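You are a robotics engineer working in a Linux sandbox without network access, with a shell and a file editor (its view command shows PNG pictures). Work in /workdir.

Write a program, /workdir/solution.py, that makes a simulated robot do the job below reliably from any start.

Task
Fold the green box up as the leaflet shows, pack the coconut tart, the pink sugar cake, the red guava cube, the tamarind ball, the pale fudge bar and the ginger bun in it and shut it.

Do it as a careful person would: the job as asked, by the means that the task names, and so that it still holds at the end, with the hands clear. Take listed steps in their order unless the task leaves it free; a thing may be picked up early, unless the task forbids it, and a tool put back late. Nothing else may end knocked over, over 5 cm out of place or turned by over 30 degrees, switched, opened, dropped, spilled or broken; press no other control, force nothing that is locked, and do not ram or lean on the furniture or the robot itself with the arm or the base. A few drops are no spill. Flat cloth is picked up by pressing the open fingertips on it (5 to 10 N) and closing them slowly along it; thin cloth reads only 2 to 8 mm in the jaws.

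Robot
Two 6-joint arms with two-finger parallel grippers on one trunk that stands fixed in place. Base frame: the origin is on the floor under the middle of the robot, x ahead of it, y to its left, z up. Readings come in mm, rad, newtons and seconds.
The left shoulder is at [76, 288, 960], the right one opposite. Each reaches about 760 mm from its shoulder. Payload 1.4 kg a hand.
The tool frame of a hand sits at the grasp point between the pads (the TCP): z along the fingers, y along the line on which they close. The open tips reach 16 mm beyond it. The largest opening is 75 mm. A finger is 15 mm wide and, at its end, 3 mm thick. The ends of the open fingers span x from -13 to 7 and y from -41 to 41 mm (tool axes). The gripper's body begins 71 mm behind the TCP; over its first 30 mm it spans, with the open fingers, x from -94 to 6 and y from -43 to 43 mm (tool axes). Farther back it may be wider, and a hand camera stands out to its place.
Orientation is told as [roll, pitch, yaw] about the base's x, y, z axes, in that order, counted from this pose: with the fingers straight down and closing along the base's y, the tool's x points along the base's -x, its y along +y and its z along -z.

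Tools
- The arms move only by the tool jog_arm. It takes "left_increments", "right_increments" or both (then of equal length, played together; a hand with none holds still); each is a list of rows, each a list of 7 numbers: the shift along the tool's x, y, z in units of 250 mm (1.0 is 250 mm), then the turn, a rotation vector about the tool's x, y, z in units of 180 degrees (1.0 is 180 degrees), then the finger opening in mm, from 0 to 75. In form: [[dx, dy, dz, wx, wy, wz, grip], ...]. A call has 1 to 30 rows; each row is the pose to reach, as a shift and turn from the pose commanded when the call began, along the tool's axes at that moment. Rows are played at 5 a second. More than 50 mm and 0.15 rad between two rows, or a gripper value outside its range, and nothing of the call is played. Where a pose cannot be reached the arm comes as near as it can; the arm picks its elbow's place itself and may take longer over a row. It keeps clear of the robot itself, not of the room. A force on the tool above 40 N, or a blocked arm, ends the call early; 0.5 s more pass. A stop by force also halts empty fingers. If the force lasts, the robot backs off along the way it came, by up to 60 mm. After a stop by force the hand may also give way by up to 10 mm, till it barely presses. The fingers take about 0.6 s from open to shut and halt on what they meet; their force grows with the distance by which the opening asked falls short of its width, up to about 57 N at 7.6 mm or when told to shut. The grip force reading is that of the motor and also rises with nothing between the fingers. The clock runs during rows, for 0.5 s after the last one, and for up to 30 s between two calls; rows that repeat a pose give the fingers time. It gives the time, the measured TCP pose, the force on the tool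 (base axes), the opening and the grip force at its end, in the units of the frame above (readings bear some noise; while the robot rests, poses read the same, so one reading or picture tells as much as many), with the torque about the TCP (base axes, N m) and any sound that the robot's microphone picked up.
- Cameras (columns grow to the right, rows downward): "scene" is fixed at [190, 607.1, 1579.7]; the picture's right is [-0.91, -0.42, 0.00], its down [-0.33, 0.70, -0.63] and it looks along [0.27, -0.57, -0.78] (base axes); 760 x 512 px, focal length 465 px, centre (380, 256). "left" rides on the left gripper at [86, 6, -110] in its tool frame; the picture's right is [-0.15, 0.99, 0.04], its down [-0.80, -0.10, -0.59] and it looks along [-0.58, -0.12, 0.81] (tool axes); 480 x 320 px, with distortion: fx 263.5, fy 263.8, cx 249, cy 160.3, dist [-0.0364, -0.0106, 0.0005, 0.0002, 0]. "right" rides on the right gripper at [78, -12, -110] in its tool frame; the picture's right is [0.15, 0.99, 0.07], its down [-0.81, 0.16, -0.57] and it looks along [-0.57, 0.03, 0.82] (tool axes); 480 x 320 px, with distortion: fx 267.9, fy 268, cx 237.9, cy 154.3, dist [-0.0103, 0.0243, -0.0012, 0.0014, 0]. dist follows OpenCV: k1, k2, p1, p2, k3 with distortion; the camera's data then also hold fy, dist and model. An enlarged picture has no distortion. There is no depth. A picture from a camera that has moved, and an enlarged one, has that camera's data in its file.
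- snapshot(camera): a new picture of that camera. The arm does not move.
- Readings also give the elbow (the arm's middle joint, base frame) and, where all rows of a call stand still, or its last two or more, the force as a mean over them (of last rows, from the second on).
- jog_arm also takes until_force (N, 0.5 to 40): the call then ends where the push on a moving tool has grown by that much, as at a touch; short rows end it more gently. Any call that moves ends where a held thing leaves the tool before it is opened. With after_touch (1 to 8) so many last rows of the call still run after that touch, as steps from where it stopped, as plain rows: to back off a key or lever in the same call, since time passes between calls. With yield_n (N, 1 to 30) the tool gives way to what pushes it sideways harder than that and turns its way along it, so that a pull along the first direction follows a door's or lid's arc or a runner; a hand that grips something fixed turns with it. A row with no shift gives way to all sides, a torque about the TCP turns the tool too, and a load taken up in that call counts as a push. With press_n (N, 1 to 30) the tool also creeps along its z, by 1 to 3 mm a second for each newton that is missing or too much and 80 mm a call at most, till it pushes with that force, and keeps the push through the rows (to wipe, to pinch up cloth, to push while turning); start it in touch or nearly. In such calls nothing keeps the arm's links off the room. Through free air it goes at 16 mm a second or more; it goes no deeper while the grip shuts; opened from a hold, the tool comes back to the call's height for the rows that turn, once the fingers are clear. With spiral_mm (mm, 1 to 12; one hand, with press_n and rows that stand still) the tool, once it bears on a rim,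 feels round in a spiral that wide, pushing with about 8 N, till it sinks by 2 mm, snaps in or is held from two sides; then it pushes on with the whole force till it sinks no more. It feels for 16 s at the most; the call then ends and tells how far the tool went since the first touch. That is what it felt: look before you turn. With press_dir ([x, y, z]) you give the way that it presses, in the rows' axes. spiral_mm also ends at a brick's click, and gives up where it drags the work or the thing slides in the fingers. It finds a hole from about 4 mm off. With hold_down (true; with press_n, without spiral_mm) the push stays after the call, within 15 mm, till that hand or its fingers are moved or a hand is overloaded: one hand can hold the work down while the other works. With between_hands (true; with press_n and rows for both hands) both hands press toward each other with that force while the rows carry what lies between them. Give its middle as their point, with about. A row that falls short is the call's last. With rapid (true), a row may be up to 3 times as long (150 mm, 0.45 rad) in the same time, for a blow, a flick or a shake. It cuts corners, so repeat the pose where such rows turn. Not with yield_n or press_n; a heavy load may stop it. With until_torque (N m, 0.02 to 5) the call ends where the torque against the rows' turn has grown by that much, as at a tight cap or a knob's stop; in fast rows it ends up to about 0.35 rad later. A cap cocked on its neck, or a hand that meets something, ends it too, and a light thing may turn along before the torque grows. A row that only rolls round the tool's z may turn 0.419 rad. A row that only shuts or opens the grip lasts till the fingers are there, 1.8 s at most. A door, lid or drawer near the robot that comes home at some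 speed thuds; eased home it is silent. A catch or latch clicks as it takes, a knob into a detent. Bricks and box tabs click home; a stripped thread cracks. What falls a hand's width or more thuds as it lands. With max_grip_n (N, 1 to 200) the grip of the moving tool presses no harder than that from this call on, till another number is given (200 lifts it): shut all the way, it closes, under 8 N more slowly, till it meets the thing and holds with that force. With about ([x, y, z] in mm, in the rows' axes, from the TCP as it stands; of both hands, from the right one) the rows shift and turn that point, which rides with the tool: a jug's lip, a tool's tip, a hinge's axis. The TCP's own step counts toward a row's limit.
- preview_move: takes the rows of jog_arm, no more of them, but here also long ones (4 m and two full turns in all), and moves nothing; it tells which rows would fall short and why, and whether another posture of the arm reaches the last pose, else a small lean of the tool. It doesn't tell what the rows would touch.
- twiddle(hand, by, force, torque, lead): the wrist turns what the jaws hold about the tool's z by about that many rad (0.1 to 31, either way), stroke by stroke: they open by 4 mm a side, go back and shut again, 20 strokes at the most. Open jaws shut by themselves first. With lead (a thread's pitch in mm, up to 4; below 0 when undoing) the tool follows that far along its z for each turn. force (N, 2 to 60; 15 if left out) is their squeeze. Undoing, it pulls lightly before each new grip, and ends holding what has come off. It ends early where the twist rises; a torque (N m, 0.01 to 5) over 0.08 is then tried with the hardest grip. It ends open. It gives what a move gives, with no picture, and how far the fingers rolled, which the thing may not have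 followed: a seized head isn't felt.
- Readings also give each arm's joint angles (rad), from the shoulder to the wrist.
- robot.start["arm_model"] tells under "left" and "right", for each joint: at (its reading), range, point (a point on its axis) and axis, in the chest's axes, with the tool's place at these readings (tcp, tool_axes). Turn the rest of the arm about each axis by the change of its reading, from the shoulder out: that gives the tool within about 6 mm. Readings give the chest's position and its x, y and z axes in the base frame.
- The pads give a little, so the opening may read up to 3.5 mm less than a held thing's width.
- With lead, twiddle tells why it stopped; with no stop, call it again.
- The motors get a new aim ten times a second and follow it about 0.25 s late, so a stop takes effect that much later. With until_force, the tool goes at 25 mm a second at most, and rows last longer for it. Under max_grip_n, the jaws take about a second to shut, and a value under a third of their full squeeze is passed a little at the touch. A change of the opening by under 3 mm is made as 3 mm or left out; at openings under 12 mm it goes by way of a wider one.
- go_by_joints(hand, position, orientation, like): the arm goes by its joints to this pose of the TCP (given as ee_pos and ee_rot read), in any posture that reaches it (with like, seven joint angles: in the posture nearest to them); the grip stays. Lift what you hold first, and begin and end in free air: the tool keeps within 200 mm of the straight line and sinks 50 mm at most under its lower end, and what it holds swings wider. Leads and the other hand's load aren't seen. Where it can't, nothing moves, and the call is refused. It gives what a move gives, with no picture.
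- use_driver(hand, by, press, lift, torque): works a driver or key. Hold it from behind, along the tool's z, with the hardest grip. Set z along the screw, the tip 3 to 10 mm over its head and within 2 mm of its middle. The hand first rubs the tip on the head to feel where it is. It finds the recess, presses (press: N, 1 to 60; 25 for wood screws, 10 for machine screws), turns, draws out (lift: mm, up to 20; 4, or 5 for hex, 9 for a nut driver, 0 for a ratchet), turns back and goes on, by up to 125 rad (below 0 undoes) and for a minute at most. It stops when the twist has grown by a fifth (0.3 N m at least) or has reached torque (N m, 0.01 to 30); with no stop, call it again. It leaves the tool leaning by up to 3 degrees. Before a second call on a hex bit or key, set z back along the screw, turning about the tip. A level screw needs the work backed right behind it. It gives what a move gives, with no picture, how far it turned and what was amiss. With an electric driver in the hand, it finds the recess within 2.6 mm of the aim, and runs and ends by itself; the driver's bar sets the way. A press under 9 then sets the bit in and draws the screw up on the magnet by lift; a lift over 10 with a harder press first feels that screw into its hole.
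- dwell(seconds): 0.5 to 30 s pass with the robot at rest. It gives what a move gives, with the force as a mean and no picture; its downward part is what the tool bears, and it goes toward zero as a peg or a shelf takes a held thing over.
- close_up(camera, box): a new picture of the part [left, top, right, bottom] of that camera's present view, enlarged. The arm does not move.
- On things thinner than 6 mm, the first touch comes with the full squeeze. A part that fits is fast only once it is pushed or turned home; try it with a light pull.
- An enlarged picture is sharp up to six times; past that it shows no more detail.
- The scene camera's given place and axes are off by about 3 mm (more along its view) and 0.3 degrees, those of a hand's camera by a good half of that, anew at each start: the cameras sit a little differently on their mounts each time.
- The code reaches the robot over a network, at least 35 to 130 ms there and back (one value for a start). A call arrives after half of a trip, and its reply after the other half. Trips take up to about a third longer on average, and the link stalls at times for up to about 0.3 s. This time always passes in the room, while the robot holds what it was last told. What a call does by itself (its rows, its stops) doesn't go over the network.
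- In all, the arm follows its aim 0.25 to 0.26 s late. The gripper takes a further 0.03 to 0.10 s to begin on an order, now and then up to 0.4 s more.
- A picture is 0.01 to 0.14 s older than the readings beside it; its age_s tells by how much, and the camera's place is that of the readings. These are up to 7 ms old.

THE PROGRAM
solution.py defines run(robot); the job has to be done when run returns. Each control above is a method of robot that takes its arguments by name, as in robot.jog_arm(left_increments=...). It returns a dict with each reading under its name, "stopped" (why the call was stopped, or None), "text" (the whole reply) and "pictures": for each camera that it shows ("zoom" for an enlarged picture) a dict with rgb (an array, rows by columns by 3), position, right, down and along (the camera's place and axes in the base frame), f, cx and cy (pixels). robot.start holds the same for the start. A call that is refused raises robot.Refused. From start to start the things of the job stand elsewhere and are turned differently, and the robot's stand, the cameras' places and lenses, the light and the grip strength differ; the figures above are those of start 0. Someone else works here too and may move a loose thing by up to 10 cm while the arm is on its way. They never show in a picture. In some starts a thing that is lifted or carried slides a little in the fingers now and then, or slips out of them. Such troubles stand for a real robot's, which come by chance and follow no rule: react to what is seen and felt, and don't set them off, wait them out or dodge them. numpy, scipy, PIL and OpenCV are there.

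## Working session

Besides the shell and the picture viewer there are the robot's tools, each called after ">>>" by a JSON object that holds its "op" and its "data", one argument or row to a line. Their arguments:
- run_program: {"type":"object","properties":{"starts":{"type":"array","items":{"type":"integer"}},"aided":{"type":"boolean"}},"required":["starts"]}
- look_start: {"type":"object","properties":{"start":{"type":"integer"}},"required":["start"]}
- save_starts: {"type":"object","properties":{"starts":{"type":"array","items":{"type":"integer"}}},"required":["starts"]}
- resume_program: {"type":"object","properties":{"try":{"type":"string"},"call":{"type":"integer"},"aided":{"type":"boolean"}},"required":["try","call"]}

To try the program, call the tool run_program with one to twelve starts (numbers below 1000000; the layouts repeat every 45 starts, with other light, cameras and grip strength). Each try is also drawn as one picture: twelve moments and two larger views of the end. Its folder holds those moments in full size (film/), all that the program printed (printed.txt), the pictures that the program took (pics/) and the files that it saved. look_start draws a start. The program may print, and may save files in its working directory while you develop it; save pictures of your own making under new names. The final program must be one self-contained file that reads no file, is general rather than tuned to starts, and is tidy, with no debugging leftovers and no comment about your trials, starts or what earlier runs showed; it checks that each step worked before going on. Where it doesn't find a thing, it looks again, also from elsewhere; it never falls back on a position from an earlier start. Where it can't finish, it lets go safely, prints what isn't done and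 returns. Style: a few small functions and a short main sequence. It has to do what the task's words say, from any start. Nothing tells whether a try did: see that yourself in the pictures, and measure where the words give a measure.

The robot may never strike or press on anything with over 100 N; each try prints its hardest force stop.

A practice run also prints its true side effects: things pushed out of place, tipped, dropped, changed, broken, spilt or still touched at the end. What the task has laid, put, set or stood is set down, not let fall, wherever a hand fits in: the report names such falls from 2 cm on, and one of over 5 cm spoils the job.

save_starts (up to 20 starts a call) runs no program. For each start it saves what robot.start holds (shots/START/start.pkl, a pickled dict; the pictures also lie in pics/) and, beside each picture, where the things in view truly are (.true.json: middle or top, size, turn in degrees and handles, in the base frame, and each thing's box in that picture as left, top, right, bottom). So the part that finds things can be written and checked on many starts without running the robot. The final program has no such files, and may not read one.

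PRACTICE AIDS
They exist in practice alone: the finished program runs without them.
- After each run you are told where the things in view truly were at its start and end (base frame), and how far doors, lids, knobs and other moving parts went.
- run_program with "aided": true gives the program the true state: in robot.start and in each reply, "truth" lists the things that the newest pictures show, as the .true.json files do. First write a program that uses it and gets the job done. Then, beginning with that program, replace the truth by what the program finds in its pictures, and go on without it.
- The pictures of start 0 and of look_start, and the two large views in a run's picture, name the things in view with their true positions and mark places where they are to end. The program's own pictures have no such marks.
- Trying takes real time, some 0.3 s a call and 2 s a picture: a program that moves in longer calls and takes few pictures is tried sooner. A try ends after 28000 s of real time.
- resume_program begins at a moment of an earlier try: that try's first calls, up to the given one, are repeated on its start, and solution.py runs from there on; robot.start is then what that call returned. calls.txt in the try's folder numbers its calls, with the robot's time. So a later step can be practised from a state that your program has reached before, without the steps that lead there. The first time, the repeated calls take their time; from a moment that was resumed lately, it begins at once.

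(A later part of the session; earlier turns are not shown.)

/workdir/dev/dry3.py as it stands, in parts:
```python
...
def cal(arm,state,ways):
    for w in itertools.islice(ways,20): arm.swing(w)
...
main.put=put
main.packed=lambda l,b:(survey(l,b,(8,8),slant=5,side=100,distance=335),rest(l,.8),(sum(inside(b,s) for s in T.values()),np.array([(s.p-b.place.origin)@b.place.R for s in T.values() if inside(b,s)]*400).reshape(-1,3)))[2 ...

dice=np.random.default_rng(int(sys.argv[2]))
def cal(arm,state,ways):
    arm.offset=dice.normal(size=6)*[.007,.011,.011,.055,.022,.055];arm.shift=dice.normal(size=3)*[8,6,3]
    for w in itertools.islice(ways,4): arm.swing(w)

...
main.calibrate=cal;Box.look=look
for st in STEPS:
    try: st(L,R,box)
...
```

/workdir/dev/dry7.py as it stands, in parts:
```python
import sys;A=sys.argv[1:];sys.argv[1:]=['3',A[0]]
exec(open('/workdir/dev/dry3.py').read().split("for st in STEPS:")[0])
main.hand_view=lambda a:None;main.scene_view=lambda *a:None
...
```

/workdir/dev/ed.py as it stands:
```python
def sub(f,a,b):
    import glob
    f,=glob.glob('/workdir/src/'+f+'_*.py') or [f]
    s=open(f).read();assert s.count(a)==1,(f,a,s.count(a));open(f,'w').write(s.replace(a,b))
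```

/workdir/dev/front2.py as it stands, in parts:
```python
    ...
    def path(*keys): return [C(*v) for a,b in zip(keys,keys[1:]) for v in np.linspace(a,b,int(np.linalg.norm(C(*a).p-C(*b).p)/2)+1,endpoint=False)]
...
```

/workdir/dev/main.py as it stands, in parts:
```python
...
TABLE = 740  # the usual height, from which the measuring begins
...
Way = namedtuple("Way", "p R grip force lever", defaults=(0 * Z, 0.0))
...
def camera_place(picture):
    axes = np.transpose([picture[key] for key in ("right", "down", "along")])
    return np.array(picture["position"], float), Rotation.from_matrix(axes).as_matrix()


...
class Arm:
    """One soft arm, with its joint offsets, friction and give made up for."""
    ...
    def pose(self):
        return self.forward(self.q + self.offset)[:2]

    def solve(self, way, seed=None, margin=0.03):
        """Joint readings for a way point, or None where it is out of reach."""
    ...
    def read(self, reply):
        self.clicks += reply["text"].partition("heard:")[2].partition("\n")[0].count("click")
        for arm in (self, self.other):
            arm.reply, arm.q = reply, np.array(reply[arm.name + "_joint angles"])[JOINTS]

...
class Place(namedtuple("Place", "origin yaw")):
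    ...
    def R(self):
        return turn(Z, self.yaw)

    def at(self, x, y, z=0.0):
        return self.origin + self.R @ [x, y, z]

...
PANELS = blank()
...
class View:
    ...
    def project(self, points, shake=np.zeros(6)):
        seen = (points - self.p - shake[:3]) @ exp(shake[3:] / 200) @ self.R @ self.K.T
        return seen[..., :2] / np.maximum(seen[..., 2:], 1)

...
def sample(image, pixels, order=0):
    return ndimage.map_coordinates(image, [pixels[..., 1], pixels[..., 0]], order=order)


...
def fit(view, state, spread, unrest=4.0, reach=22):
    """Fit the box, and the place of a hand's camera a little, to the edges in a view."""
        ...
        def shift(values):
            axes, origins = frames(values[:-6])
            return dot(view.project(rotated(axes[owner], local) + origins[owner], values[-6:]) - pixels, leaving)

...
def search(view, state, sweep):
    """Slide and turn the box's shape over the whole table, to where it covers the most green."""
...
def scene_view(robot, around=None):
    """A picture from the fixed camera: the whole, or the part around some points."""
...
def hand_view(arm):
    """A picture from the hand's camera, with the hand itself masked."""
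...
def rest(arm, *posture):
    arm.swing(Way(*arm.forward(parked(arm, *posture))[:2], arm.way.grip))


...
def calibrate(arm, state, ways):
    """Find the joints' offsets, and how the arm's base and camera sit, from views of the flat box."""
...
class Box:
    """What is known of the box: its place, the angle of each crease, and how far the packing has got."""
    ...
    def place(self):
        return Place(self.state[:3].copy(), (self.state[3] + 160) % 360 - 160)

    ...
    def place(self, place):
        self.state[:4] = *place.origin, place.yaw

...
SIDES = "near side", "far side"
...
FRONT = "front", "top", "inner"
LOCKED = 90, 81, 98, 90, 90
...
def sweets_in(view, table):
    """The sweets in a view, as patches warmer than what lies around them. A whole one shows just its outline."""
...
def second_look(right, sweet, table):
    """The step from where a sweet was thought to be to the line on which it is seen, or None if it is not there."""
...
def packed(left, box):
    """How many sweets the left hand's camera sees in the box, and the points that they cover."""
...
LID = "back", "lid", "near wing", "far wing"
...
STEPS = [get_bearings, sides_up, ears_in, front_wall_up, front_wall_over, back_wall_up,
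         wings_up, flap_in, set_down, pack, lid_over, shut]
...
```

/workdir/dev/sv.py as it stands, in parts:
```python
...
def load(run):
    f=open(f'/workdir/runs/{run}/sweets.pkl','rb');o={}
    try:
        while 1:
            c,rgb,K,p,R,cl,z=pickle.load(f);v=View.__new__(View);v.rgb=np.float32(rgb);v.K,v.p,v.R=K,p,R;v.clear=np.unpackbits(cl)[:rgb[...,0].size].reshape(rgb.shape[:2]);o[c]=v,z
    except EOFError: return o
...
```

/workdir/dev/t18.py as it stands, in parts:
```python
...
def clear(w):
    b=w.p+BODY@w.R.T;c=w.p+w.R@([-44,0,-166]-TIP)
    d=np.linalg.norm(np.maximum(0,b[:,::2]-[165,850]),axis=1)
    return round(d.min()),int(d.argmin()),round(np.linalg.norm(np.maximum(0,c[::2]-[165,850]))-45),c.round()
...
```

```bash
cd /workdir/dev && cat > rc.py <<'EOF'
import sys,pickle,json,glob;sys.path.insert(0,'/workdir/dev')
import main
from main import *
run='/workdir/runs/178_start227/pics/'
def pic(f):
    d=json.load(open(f[:-4]+'.json'));d['rgb']=cv2.imread(f)[...,::-1].copy();return d
class Rb:
    Refused=KeyError
    start=pickle.load(open('/workdir/shots/227/start.pkl','rb'))
    def snapshot(s,camera): return {'pictures':{camera:s.now}}
r=Rb();box=Box(r);L,R=Arm(r,'left',box),Arm(r,'right',box);L.other,R.other=R,L
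N={n:Arm(r,n,box) for n in('left','right')}
flat=np.zeros(len(PANELS));r.now=pic(run+'004_scene.png');v=scene_view(r)
state=fit(v,search(v,np.r_[0,0,TABLE,0,flat],180),np.r_[30,30,20,10,flat],reach=10).state;print(state[:4])
def swing(a,f):
    r.now=pic(f);n=N[a.name];e,ax=camera_place(r.now);Rr=Rotation.from_matrix(ax@n.eye_axes.T).as_matrix();a.q=n.solve(Way(e-Rr@n.eye,Rr,75),margin=-.02)
Arm.swing=swing
fs=sorted(glob.glob(run+'0[0-5]?_right.png'))[1:]
calibrate(R,state,iter(fs));print(R.offset.round(3),R.shift.round(1),(R.eye-N['right'].eye).round(1))
calibrate(L,state,iter(sorted(glob.glob(run+'0??_left.png'))[1:]));print(L.offset.round(3),L.shift.round(1))
for f in sorted(glob.glob(run+'*_right.png'),key=lambda f:int(f.split('/')[-1].split('_')[0])):
    k=int(f.split('/')[-1].split('_')[0])
    if 680<k<890:
        swing(R,f);v=hand_view(R);p,Rr=R.pose()
        print(k,p.round(),round(np.degrees(np.arccos(-Rr[2,2]))),[(s.name.split()[-1],s.p.round().tolist(),int(s.whole)) for s in sweets_in(v,state[2])])
EOF
timeout 200 python rc.py
```

```text
[457.13312426  38.91801844 734.66263345  21.32197102]Traceback (most recent call last):
  File "/workdir/dev/rc.py", line 19, in <module>
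    calibrate(R,state,iter(fs));print(R.offset.round(3),R.shift.round(1),(R.eye-N['right'].eye).round(1))
    ~~~~~~~~~^^^^^^^^^^^^^^^^^^
  File "/workdir/dev/main.py", line 639, in calibrate
    view = hand_view(arm)
  File "/workdir/dev/main.py", line 534, in hand_view
    view = View(arm.robot.snapshot(camera=arm.name)["pictures"][arm.name])
  File "/workdir/dev/main.py", line 404, in __init__
    rgb = cv2.undistort(np.float32(picture["rgb"]) + 3, self.K, picture.get("dist"))
cv2.error: OpenCV(4.12.0) :-1: error: (-5:Bad argument) in function 'undistort'
> Overload resolution failed:
>  - distCoeffs is not a numpy array, neither a scalar
>  - Expected Ptr<cv::UMat> for argument 'distCoeffs'
```

```bash
cd /workdir/dev && sed -i "s/;return d$/;d.update({k:np.array(v,float) for k,v in d.items() if isinstance(v,list)});return d/" rc.py && timeout 200 python rc.py
```

```text
[457.13312426  38.91801844 734.66263345  21.32197102]
[-0.006  0.018 -0.008  0.122  0.022 -0.103] [26.4  3.2 -7.6] [-0.8  1.6  4.6]
[-0.004 -0.004  0.011  0.045  0.02   0.052] [15.9 -6.1 -8.3]
683 [ 398. -134.  879.] 16 [('cube', [378.0, -254.0, 750.0], 0), ('tart', [399.0, -177.0, 748.0], 1), ('ball', [436.0, -290.0, 751.0], 1), ('cake', [447.0, -215.0, 756.0], 0), ('tart', [502.0, -313.0, 748.0], 0), ('bar', [545.0, -268.0, 748.0], 1)]
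685 [ 396. -250.  820.] 13 [('cube', [368.0, -258.0, 750.0], 1), ('tart', [387.0, -182.0, 748.0], 0), ('ball', [425.0, -289.0, 751.0], 0), ('cake', [438.0, -219.0, 756.0], 1), ('tart', [525.0, -271.0, 748.0], 0)]
688 [ 351. -254.  784.] 23 [('cube', [369.0, -258.0, 750.0], 1), ('bun', [386.0, -183.0, 749.0], 0), ('bun', [493.0, -322.0, 749.0], 0), ('cake', [438.0, -227.0, 756.0], 0), ('ball', [518.0, -273.0, 751.0], 0)]
715 [ 392. -138.  876.] 17 [('tart', [399.0, -178.0, 748.0], 1), ('ball', [436.0, -290.0, 751.0], 1), ('cake', [446.0, -217.0, 756.0], 0), ('tart', [502.0, -313.0, 748.0], 0), ('bar', [545.0, -268.0, 748.0], 1)]
717 [ 420. -170.  822.] 12 [('tart', [399.0, -181.0, 748.0], 1), ('ball', [436.0, -294.0, 751.0], 1), ('cake', [442.0, -219.0, 756.0], 0), ('bar', [502.0, -315.0, 748.0], 0)]
720 [ 389. -183.  784.] 9 [('tart', [390.0, -183.0, 748.0], 1), ('ball', [429.0, -295.0, 751.0], 1), ('ball', [500.0, -311.0, 751.0], 0)]
745 [ 394. -134.  877.] 17 [('ball', [437.0, -288.0, 751.0], 1), ('cake', [448.0, -214.0, 756.0], 0), ('tart', [502.0, -312.0, 748.0], 0), ('bar', [546.0, -267.0, 748.0], 1)]
747 [ 461. -289.  823.] 11 [('ball', [434.0, -291.0, 751.0], 1), ('cake', [445.0, -217.0, 756.0], 1), ('tart', [502.0, -318.0, 748.0], 0), ('bar', [542.0, -272.0, 748.0], 1)]
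750 [ 427. -291.  785.] 12 [('ball', [424.0, -292.0, 751.0], 1), ('cake', [434.0, -218.0, 756.0], 0), ('bun', [490.0, -318.0, 749.0], 0), ('bar', [526.0, -274.0, 748.0], 0)]
773 [ 395. -136.  876.] 17 [('ball', [395.0, 139.0, 751.0], 0), ('cake', [448.0, -215.0, 756.0], 0), ('tart', [502.0, -312.0, 748.0], 0), ('bar', [546.0, -268.0, 748.0], 1)]
775 [ 470. -209.  827.] 11 [('cake', [453.0, -217.0, 756.0], 1), ('tart', [510.0, -321.0, 748.0], 0)]
778 [ 450. -216.  784.] 0 [('cake', [441.0, -219.0, 756.0], 1), ('ball', [481.0, -325.0, 751.0], 0), ('ball', [524.0, -262.0, 751.0], 0)]
801 [ 394. -134.  877.] 17 [('ball', [395.0, 140.0, 751.0], 0), ('tart', [503.0, -312.0, 748.0], 0), ('bar', [546.0, -267.0, 748.0], 1)]
803 [ 523. -312.  825.] 7 [('tart', [515.0, -320.0, 748.0], 1), ('bar', [556.0, -273.0, 748.0], 0)]
806 [ 511. -317.  784.] 3 [('tart', [500.0, -324.0, 748.0], 1), ('bar', [538.0, -283.0, 748.0], 0)]
830 [ 392. -140.  879.] 17 [('tart', [336.0, 146.0, 748.0], 0), ('bar', [546.0, -267.0, 748.0], 1)]
832 [ 549. -269.  835.] 1 [('bar', [562.0, -272.0, 748.0], 1)]
836 [ 555. -268.  785.] 15 [('bar', [543.0, -274.0, 748.0], 1)]
842 [ 394. -137.  877.] 17 [('tart', [336.0, 146.0, 748.0], 0), ('ball', [394.0, 139.0, 751.0], 0), ('bar', [546.0, -267.0, 748.0], 1)]
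844 [ 554. -269.  832.] 1 [('bar', [561.0, -273.0, 748.0], 1)]
847 [ 559. -280.  785.] 15 [('bar', [543.0, -277.0, 748.0], 1)]
875 [ 393. -138.  876.] 17 [('tart', [336.0, 145.0, 748.0], 0), ('ball', [393.0, 137.0, 751.0], 0), ('bar', [552.0, -266.0, 748.0], 0)]
877 [ 563. -269.  833.] 1 [('bar', [573.0, -269.0, 748.0], 1)]
882 [ 566. -263.  785.] 15 [('bar', [554.0, -275.0, 748.0], 1)]
```

```bash
cd /workdir/dev && cat > rc2.py <<'EOF'
exec(open('rc.py').read().split("fs=sorted")[0])
fs=sorted(glob.glob(run+'0[0-5]?_right.png'))[1:]
T={}
for c in('scene','left','right'): T.update({t['name']:t for t in json.load(open(f'/workdir/shots/227/pics/000_{c}.true.json'))['things']})
print(T['green box']);print(T['pale fudge bar'])
calibrate(R,state,iter(fs))
R2=Arm(r,'right',box);R2.other=L
st=state.copy();st[:4]=*(np.array(T['green box']['centre'])-[0,0,1.2]),T['green box']['yaw']
calibrate(R2,st,iter(fs));print(R2.offset.round(3),R2.shift.round(1),(R2.eye-N['right'].eye).round(1))
for f in fs:
    swing(R,f);v=hand_view(R);s=fit(v,state,0*state,unrest=30,reach=25);print(R.pose()[0].round(),R.q.round(2),s.shake.round(1),round(s.support,2))
for k in 685,688,747,750,775,778,803,806,830,832,836,847:
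    f=run+f'{k}_right.png';swing(R2,f);swing(R,f);v=hand_view(R2)
    print(k,R.q.round(2),(R2.pose()[0]-R.pose()[0]).round(),[(s.name.split()[-1],s.p.round().tolist(),int(s.whole)) for s in sweets_in(v,st[2]) if s.whole])
EOF
timeout 200 python rc2.py
```

```text
[457.13312426  38.91801844 734.66263345  21.32197102]
{'name': 'green box', 'centre': [454.0, 43.0, 740.0], 'size': [213.0, 163.0, 3.0], 'yaw': 21.0, 'tilt': 0, 'foot_top_z': [739.0, 742.0], 'box': [336, 157, 438, 251]}
{'name': 'pale fudge bar', 'centre': [538.0, -268.0, 752.0], 'size': [48.0, 27.0, 20.0], 'yaw': 150.0, 'tilt': 0, 'foot_top_z': [743.0, 762.0], 'box': [194, 199, 224, 227]}
[-0.01   0.016 -0.009  0.123  0.022 -0.102] [21.7  9.1 -4.2] [-0.9  1.5  4.5]
[365.  22. 823.] [ 0.74  0.58  1.61  0.57  1.2  -0.22] [ 1.3 -1.3  2.2 -1.4 -0.6 -1.2] 0.82
[475. -34. 882.] [ 0.57  0.62  1.28  0.78  1.43 -0.11] [-4.4  2.3  2.7  1.  -0.9 -0.2] 0.73
[352. 144. 846.] [ 1.31  1.07  0.87  1.19  2.18 -1.77] [ 4.  -5.1  1.3  2.5 -2.1 -3.4] 0.85
[ 414. -158.  965.] [ 0.57  0.01  1.83  0.79  1.65 -0.93] [-0.   2.6  1.5  0.4 -0.5  0.8] 0.82
[417. -22. 922.] [ 0.73  0.41  1.45  0.87  1.41 -0.91] [-1.5  0.2  2.1 -0.5 -2.6 -1.4] 0.85
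[390. 112. 839.] [ 1.14  0.66  1.58  0.25  1.97 -0.66] [ 1.7 -1.  -1.4 -0.7  0.7  1.7] 0.84
[ 437. -110.  889.] [ 0.49  0.37  1.63  0.95  1.3  -1.76] [-1.   2.1  1.5 -0.6 -1.6 -1.5] 0.86
[389.  22. 926.] [0.87 0.4  1.46 0.92 1.92 1.72] [-1.4 -1.4 -0.4  0.5 -2.   0.3] 0.78
[345.  98. 973.] [0.88 0.6  0.99 1.06 1.32 0.43] [-4.  -0.6 -1.4 -1.5 -1.1 -2.2] 0.83
[446.   6. 874.] [0.42 0.57 1.63 0.6  1.   1.86] [-4.   0.7 -0.2 -0.7 -1.9  0.2] 0.85
[377.  88. 884.] [ 0.95  0.97  0.64  1.25  1.56 -0.04] [-15.4  -2.2  -1.5  -0.6   1.3  -2.5] 0.87
[442. -66. 872.] [0.2  0.46 1.94 0.31 0.81 1.48] [-2.6 -0.5 -1.3  0.6 -2.3  0.7] 0.86
[364.  62. 863.] [ 1.13  0.36  1.96  0.27  1.86 -1.76] [-0.5 -1.9 -3.9 -0.7  0.3 -1. ] 0.84
[410.   6. 897.] [ 1.06  0.39  1.83  0.47  2.08 -1.57] [-0.8  1.6 -0.4  0.5 -0.7  1.4] 0.81
[336. -95. 901.] [ 1.01 -0.14  2.35  0.26  1.99 -0.52] [ 0.7 -0.1 -1.5  0.   0.2  2. ] 0.7
[414.  72. 902.] [0.79 0.54 1.38 0.7  1.62 1.31] [-2.4  1.3  0.3 -1.  -2.   0.4] 0.77
685 [0.16 0.65 1.56 1.03 1.55 0.11] [-4.  4.  4.] [('cube', [364.0, -253.0, 754.0], 1), ('cake', [434.0, -215.0, 760.0], 1)]
688 [0.21 0.04 2.55 0.04 1.7  0.44] [-4.  5.  4.] [('cube', [365.0, -253.0, 754.0], 1)]
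747 [0.03 0.86 1.16 1.19 1.56 0.1 ] [-5.  4.  4.] [('ball', [429.0, -286.0, 755.0], 1), ('cake', [441.0, -213.0, 760.0], 1), ('bar', [537.0, -268.0, 752.0], 1)]
750 [0.02 0.4  2.02 0.37 1.55 0.09] [-5.  4.  4.] [('ball', [420.0, -288.0, 755.0], 1)]
775 [0.23 0.95 0.98 1.27 1.55 0.11] [-4.  4.  4.] [('cake', [449.0, -213.0, 760.0], 1)]
778 [0.19 0.68 1.59 0.74 1.55 0.39] [-4.  4.  4.] [('cake', [437.0, -215.0, 760.0], 1)]
803 [-0.03  1.12  0.64  1.37  1.55  0.1 ] [-5.  4.  4.] [('tart', [510.0, -316.0, 752.0], 1)]
806 [-0.04  0.83  1.31  0.81  1.55  0.09] [-5.  4.  4.] [('tart', [495.0, -320.0, 752.0], 1)]
830 [0.48 0.79 1.11 1.41 1.54 0.12] [-4.  4.  4.] [('bar', [542.0, -264.0, 752.0], 1)]
832 [0.07 1.11 0.6  1.31 1.56 0.1 ] [-5.  4.  4.] [('bar', [557.0, -269.0, 752.0], 1)]
836 [0.07 0.82 1.33 0.66 1.7  0.72] [-5.  4.  4.] [('bar', [539.0, -270.0, 752.0], 1)]
847 [ 0.03  0.84  1.28  0.74  1.34 -0.85] [-5.  4.  4.] [('bar', [538.0, -273.0, 752.0], 1)]
```

```bash
cd /workdir/dev && cat > /tmp/e.py <<'EOF'
from ed import sub
sub('f','def second_look(right, sweet, table):','def second_look(right, sweet, table, leeway):')
sub('f','np.linalg.norm(step) < 10:','np.linalg.norm(step) < leeway:')
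sub('f','np.clip(step, -16 + 12 * Z, 16 - 12 * Z)','np.clip(step, -22 + 18 * Z, 22 - 18 * Z)')
sub('f','second_look(right, sweet, table)\n','second_look(right, sweet, table, 24 if familiar else 10)\n')
EOF
PYTHONPATH=. python /tmp/e.py; sh build.sh; diff /tmp/src_178/f_pack.py ../src/f_pack.py | grep '^>' ; awk 'length>120' main.py
sed -i 's/distance=335),rest(l,.8)/distance=335),l.swing(vantage(l,b,(18,-50),slant=15,side=100,distance=345)),rest(l,.8)/' dry3.py
cat > pk.py <<'EOF'
import sys;A=sys.argv[1:];sys.argv[1:]=[A[0],A[1]]
src=open('/workdir/dev/dry3.py').read().split("for st in STEPS:")[0].replace("main.packed=lambda","_unused=lambda")
exec(src)
Arm.width=property(lambda s:75)
_hv=main.hand_view;V=[]
main.hand_view=lambda a:(V.append(_hv(a)),V[-1])[1]
for k in range(6):
    box.state[:4]=365+dice.normal()*10,170+dice.normal()*10,738,dice.normal()*3
    for n,a in zip(FRONT+SIDES+LID+('flap',),LOCKED+(37,0,53,53,98)): box[n]=a
    for a in L,R: cal(a,None,[]);rest(a,.5)
    rest(R,-.3);V.clear();packed(L,box)
    g=np.moveaxis(np.mgrid[-90:90:3,-55:70:3,:1],0,-1)[:,:,0]
    c=[sample(v.clear,v.project(box.place.at(0,0,18)+g@box.place.R.T))>0 for v in V]
    print(A,[round(x.mean(),3) for x in c],round((c[0]|c[1]).mean(),3),[(v.p-box.place.origin).round().tolist() for v in V])
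EOF
(for s in 1 2 20 30; do timeout 60 python pk.py $s $s & done; wait) 2>&1 | tail -30
```

```text
> def second_look(right, sweet, table, leeway):
>         if gap < 16 or gap < 32 and np.linalg.norm(step) < leeway:
>             return np.clip(step, -22 + 18 * Z, 22 - 18 * Z) * seen.whole
>     step = second_look(right, sweet, table, 24 if familiar else 10)
>     whole = survey(left, box, (8, 8), slant=5, side=100, distance=335)
>     left.swing(vantage(left, box, (18, -50), slant=15, side=100, distance=345))
>     front = hand_view(left)  # shows what the fingertips hid
>     redness = np.full(grid.shape[:2], np.nan)
>     for view in front, whole:
>         pixels = view.project(box.place.at(0, 0, 18) + grid @ box.place.R.T)
>         clear = sample(view.clear, pixels) > 0
>         redness[clear] = sample(np.log(view.rgb[..., 0] / view.rgb[..., 1]), pixels[clear], 1)
>     chart = redness > 0.25 * np.nanpercentile(redness, 25)
['1', '1'] [np.float64(0.947), np.float64(0.82)] 1.0 [[-8.0, 88.0, 324.0], [1.0, 38.0, 333.0]]
['1', '1'] [np.float64(0.937), np.float64(0.82)] 1.0 [[3.0, 37.0, 334.0], [3.0, 38.0, 333.0]]
['1', '1'] [np.float64(0.943), np.float64(0.82)] 1.0 [[1.0, 32.0, 334.0], [2.0, 38.0, 333.0]]
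['1', '1'] [np.float64(0.948), np.float64(0.82)] 1.0 [[-7.0, 89.0, 324.0], [4.0, 38.0, 333.0]]
['1', '1'] [np.float64(0.929), np.float64(0.82)] 1.0 [[4.0, 41.0, 334.0], [5.0, 38.0, 333.0]]
['1', '1'] [np.float64(0.935), np.float64(0.844)] 1.0 [[-1.0, 94.0, 324.0], [5.0, 94.0, 313.0]]
['2', '2'] [np.float64(0.939), np.float64(0.895)] 1.0 [[-6.0, 92.0, 324.0], [3.0, 38.0, 333.0]]
['2', '2'] [np.float64(0.932), np.float64(0.895)] 1.0 [[-5.0, 38.0, 334.0], [-3.0, 38.0, 333.0]]
['2', '2'] [np.float64(0.945), np.float64(0.895)] 1.0 [[1.0, 31.0, 334.0], [0.0, 38.0, 333.0]]
['2', '2'] [np.float64(0.938), np.float64(0.895)] 1.0 [[6.0, 38.0, 334.0], [3.0, 38.0, 333.0]]
['2', '2'] [np.float64(0.935), np.float64(0.895)] 1.0 [[-2.0, 34.0, 334.0], [4.0, 38.0, 333.0]]
['2', '2'] [np.float64(0.935), np.float64(0.895)] 1.0 [[-7.0, 95.0, 324.0], [3.0, 38.0, 333.0]]
['30', '30'] [np.float64(0.931), np.float64(0.651)] 0.998 [[4.0, 92.0, 324.0], [5.0, 38.0, 333.0]]
['30', '30'] [np.float64(0.927), np.float64(0.651)] 0.997 [[-5.0, 90.0, 324.0], [3.0, 38.0, 333.0]]
['30', '30'] [np.float64(0.928), np.float64(0.651)] 0.997 [[9.0, 37.0, 334.0], [2.0, 38.0, 333.0]]
['30', '30'] [np.float64(0.911), np.float64(0.651)] 1.0 [[-6.0, 41.0, 334.0], [-2.0, 38.0, 333.0]]
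['30', '30'] [np.float64(0.923), np.float64(0.651)] 0.993 [[6.0, 31.0, 334.0], [6.0, 38.0, 333.0]]
['30', '30'] [np.float64(0.911), np.float64(0.651)] 1.0 [[-1.0, 99.0, 324.0], [5.0, 38.0, 333.0]]
['20', '20'] [np.float64(0.913), np.float64(0.853)] 0.996 [[-19.0, 97.0, 324.0], [-14.0, 93.0, 313.0]]
['20', '20'] [np.float64(0.924), np.float64(0.853)] 0.996 [[0.0, 96.0, 324.0], [-2.0, 94.0, 313.0]]
['20', '20'] [np.float64(0.932), np.float64(0.829)] 0.996 [[5.0, 33.0, 334.0], [1.0, 38.0, 333.0]]
['20', '20'] [np.float64(0.931), np.float64(0.829)] 0.996 [[-2.0, 88.0, 324.0], [5.0, 38.0, 333.0]]
['20', '20'] [np.float64(0.913), np.float64(0.829)] 0.996 [[-16.0, 92.0, 324.0], [3.0, 38.0, 333.0]]
['20', '20'] [np.float64(0.935), np.float64(0.829)] 0.996 [[-3.0, 88.0, 324.0], [2.0, 38.0, 333.0]]
```

```bash
cd /workdir/dev && (timeout 100 python dry3.py 2 1 & timeout 100 python dry3.py 33 2 & wait) 2>&1 | tail; cp main.py ../solution.py
```

```text
    ^^^^^^^^^^^^^
TypeError: cannot unpack non-iterable NoneType object
Traceback (most recent call last):
  File "/workdir/dev/dry3.py", line 55, in <module>
    try: st(L,R,box)
         ~~^^^^^^^^^
  File "/workdir/dev/main.py", line 1546, in pack
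    seen, covered = packed(left, box)
    ^^^^^^^^^^^^^
TypeError: cannot unpack non-iterable NoneType object
```

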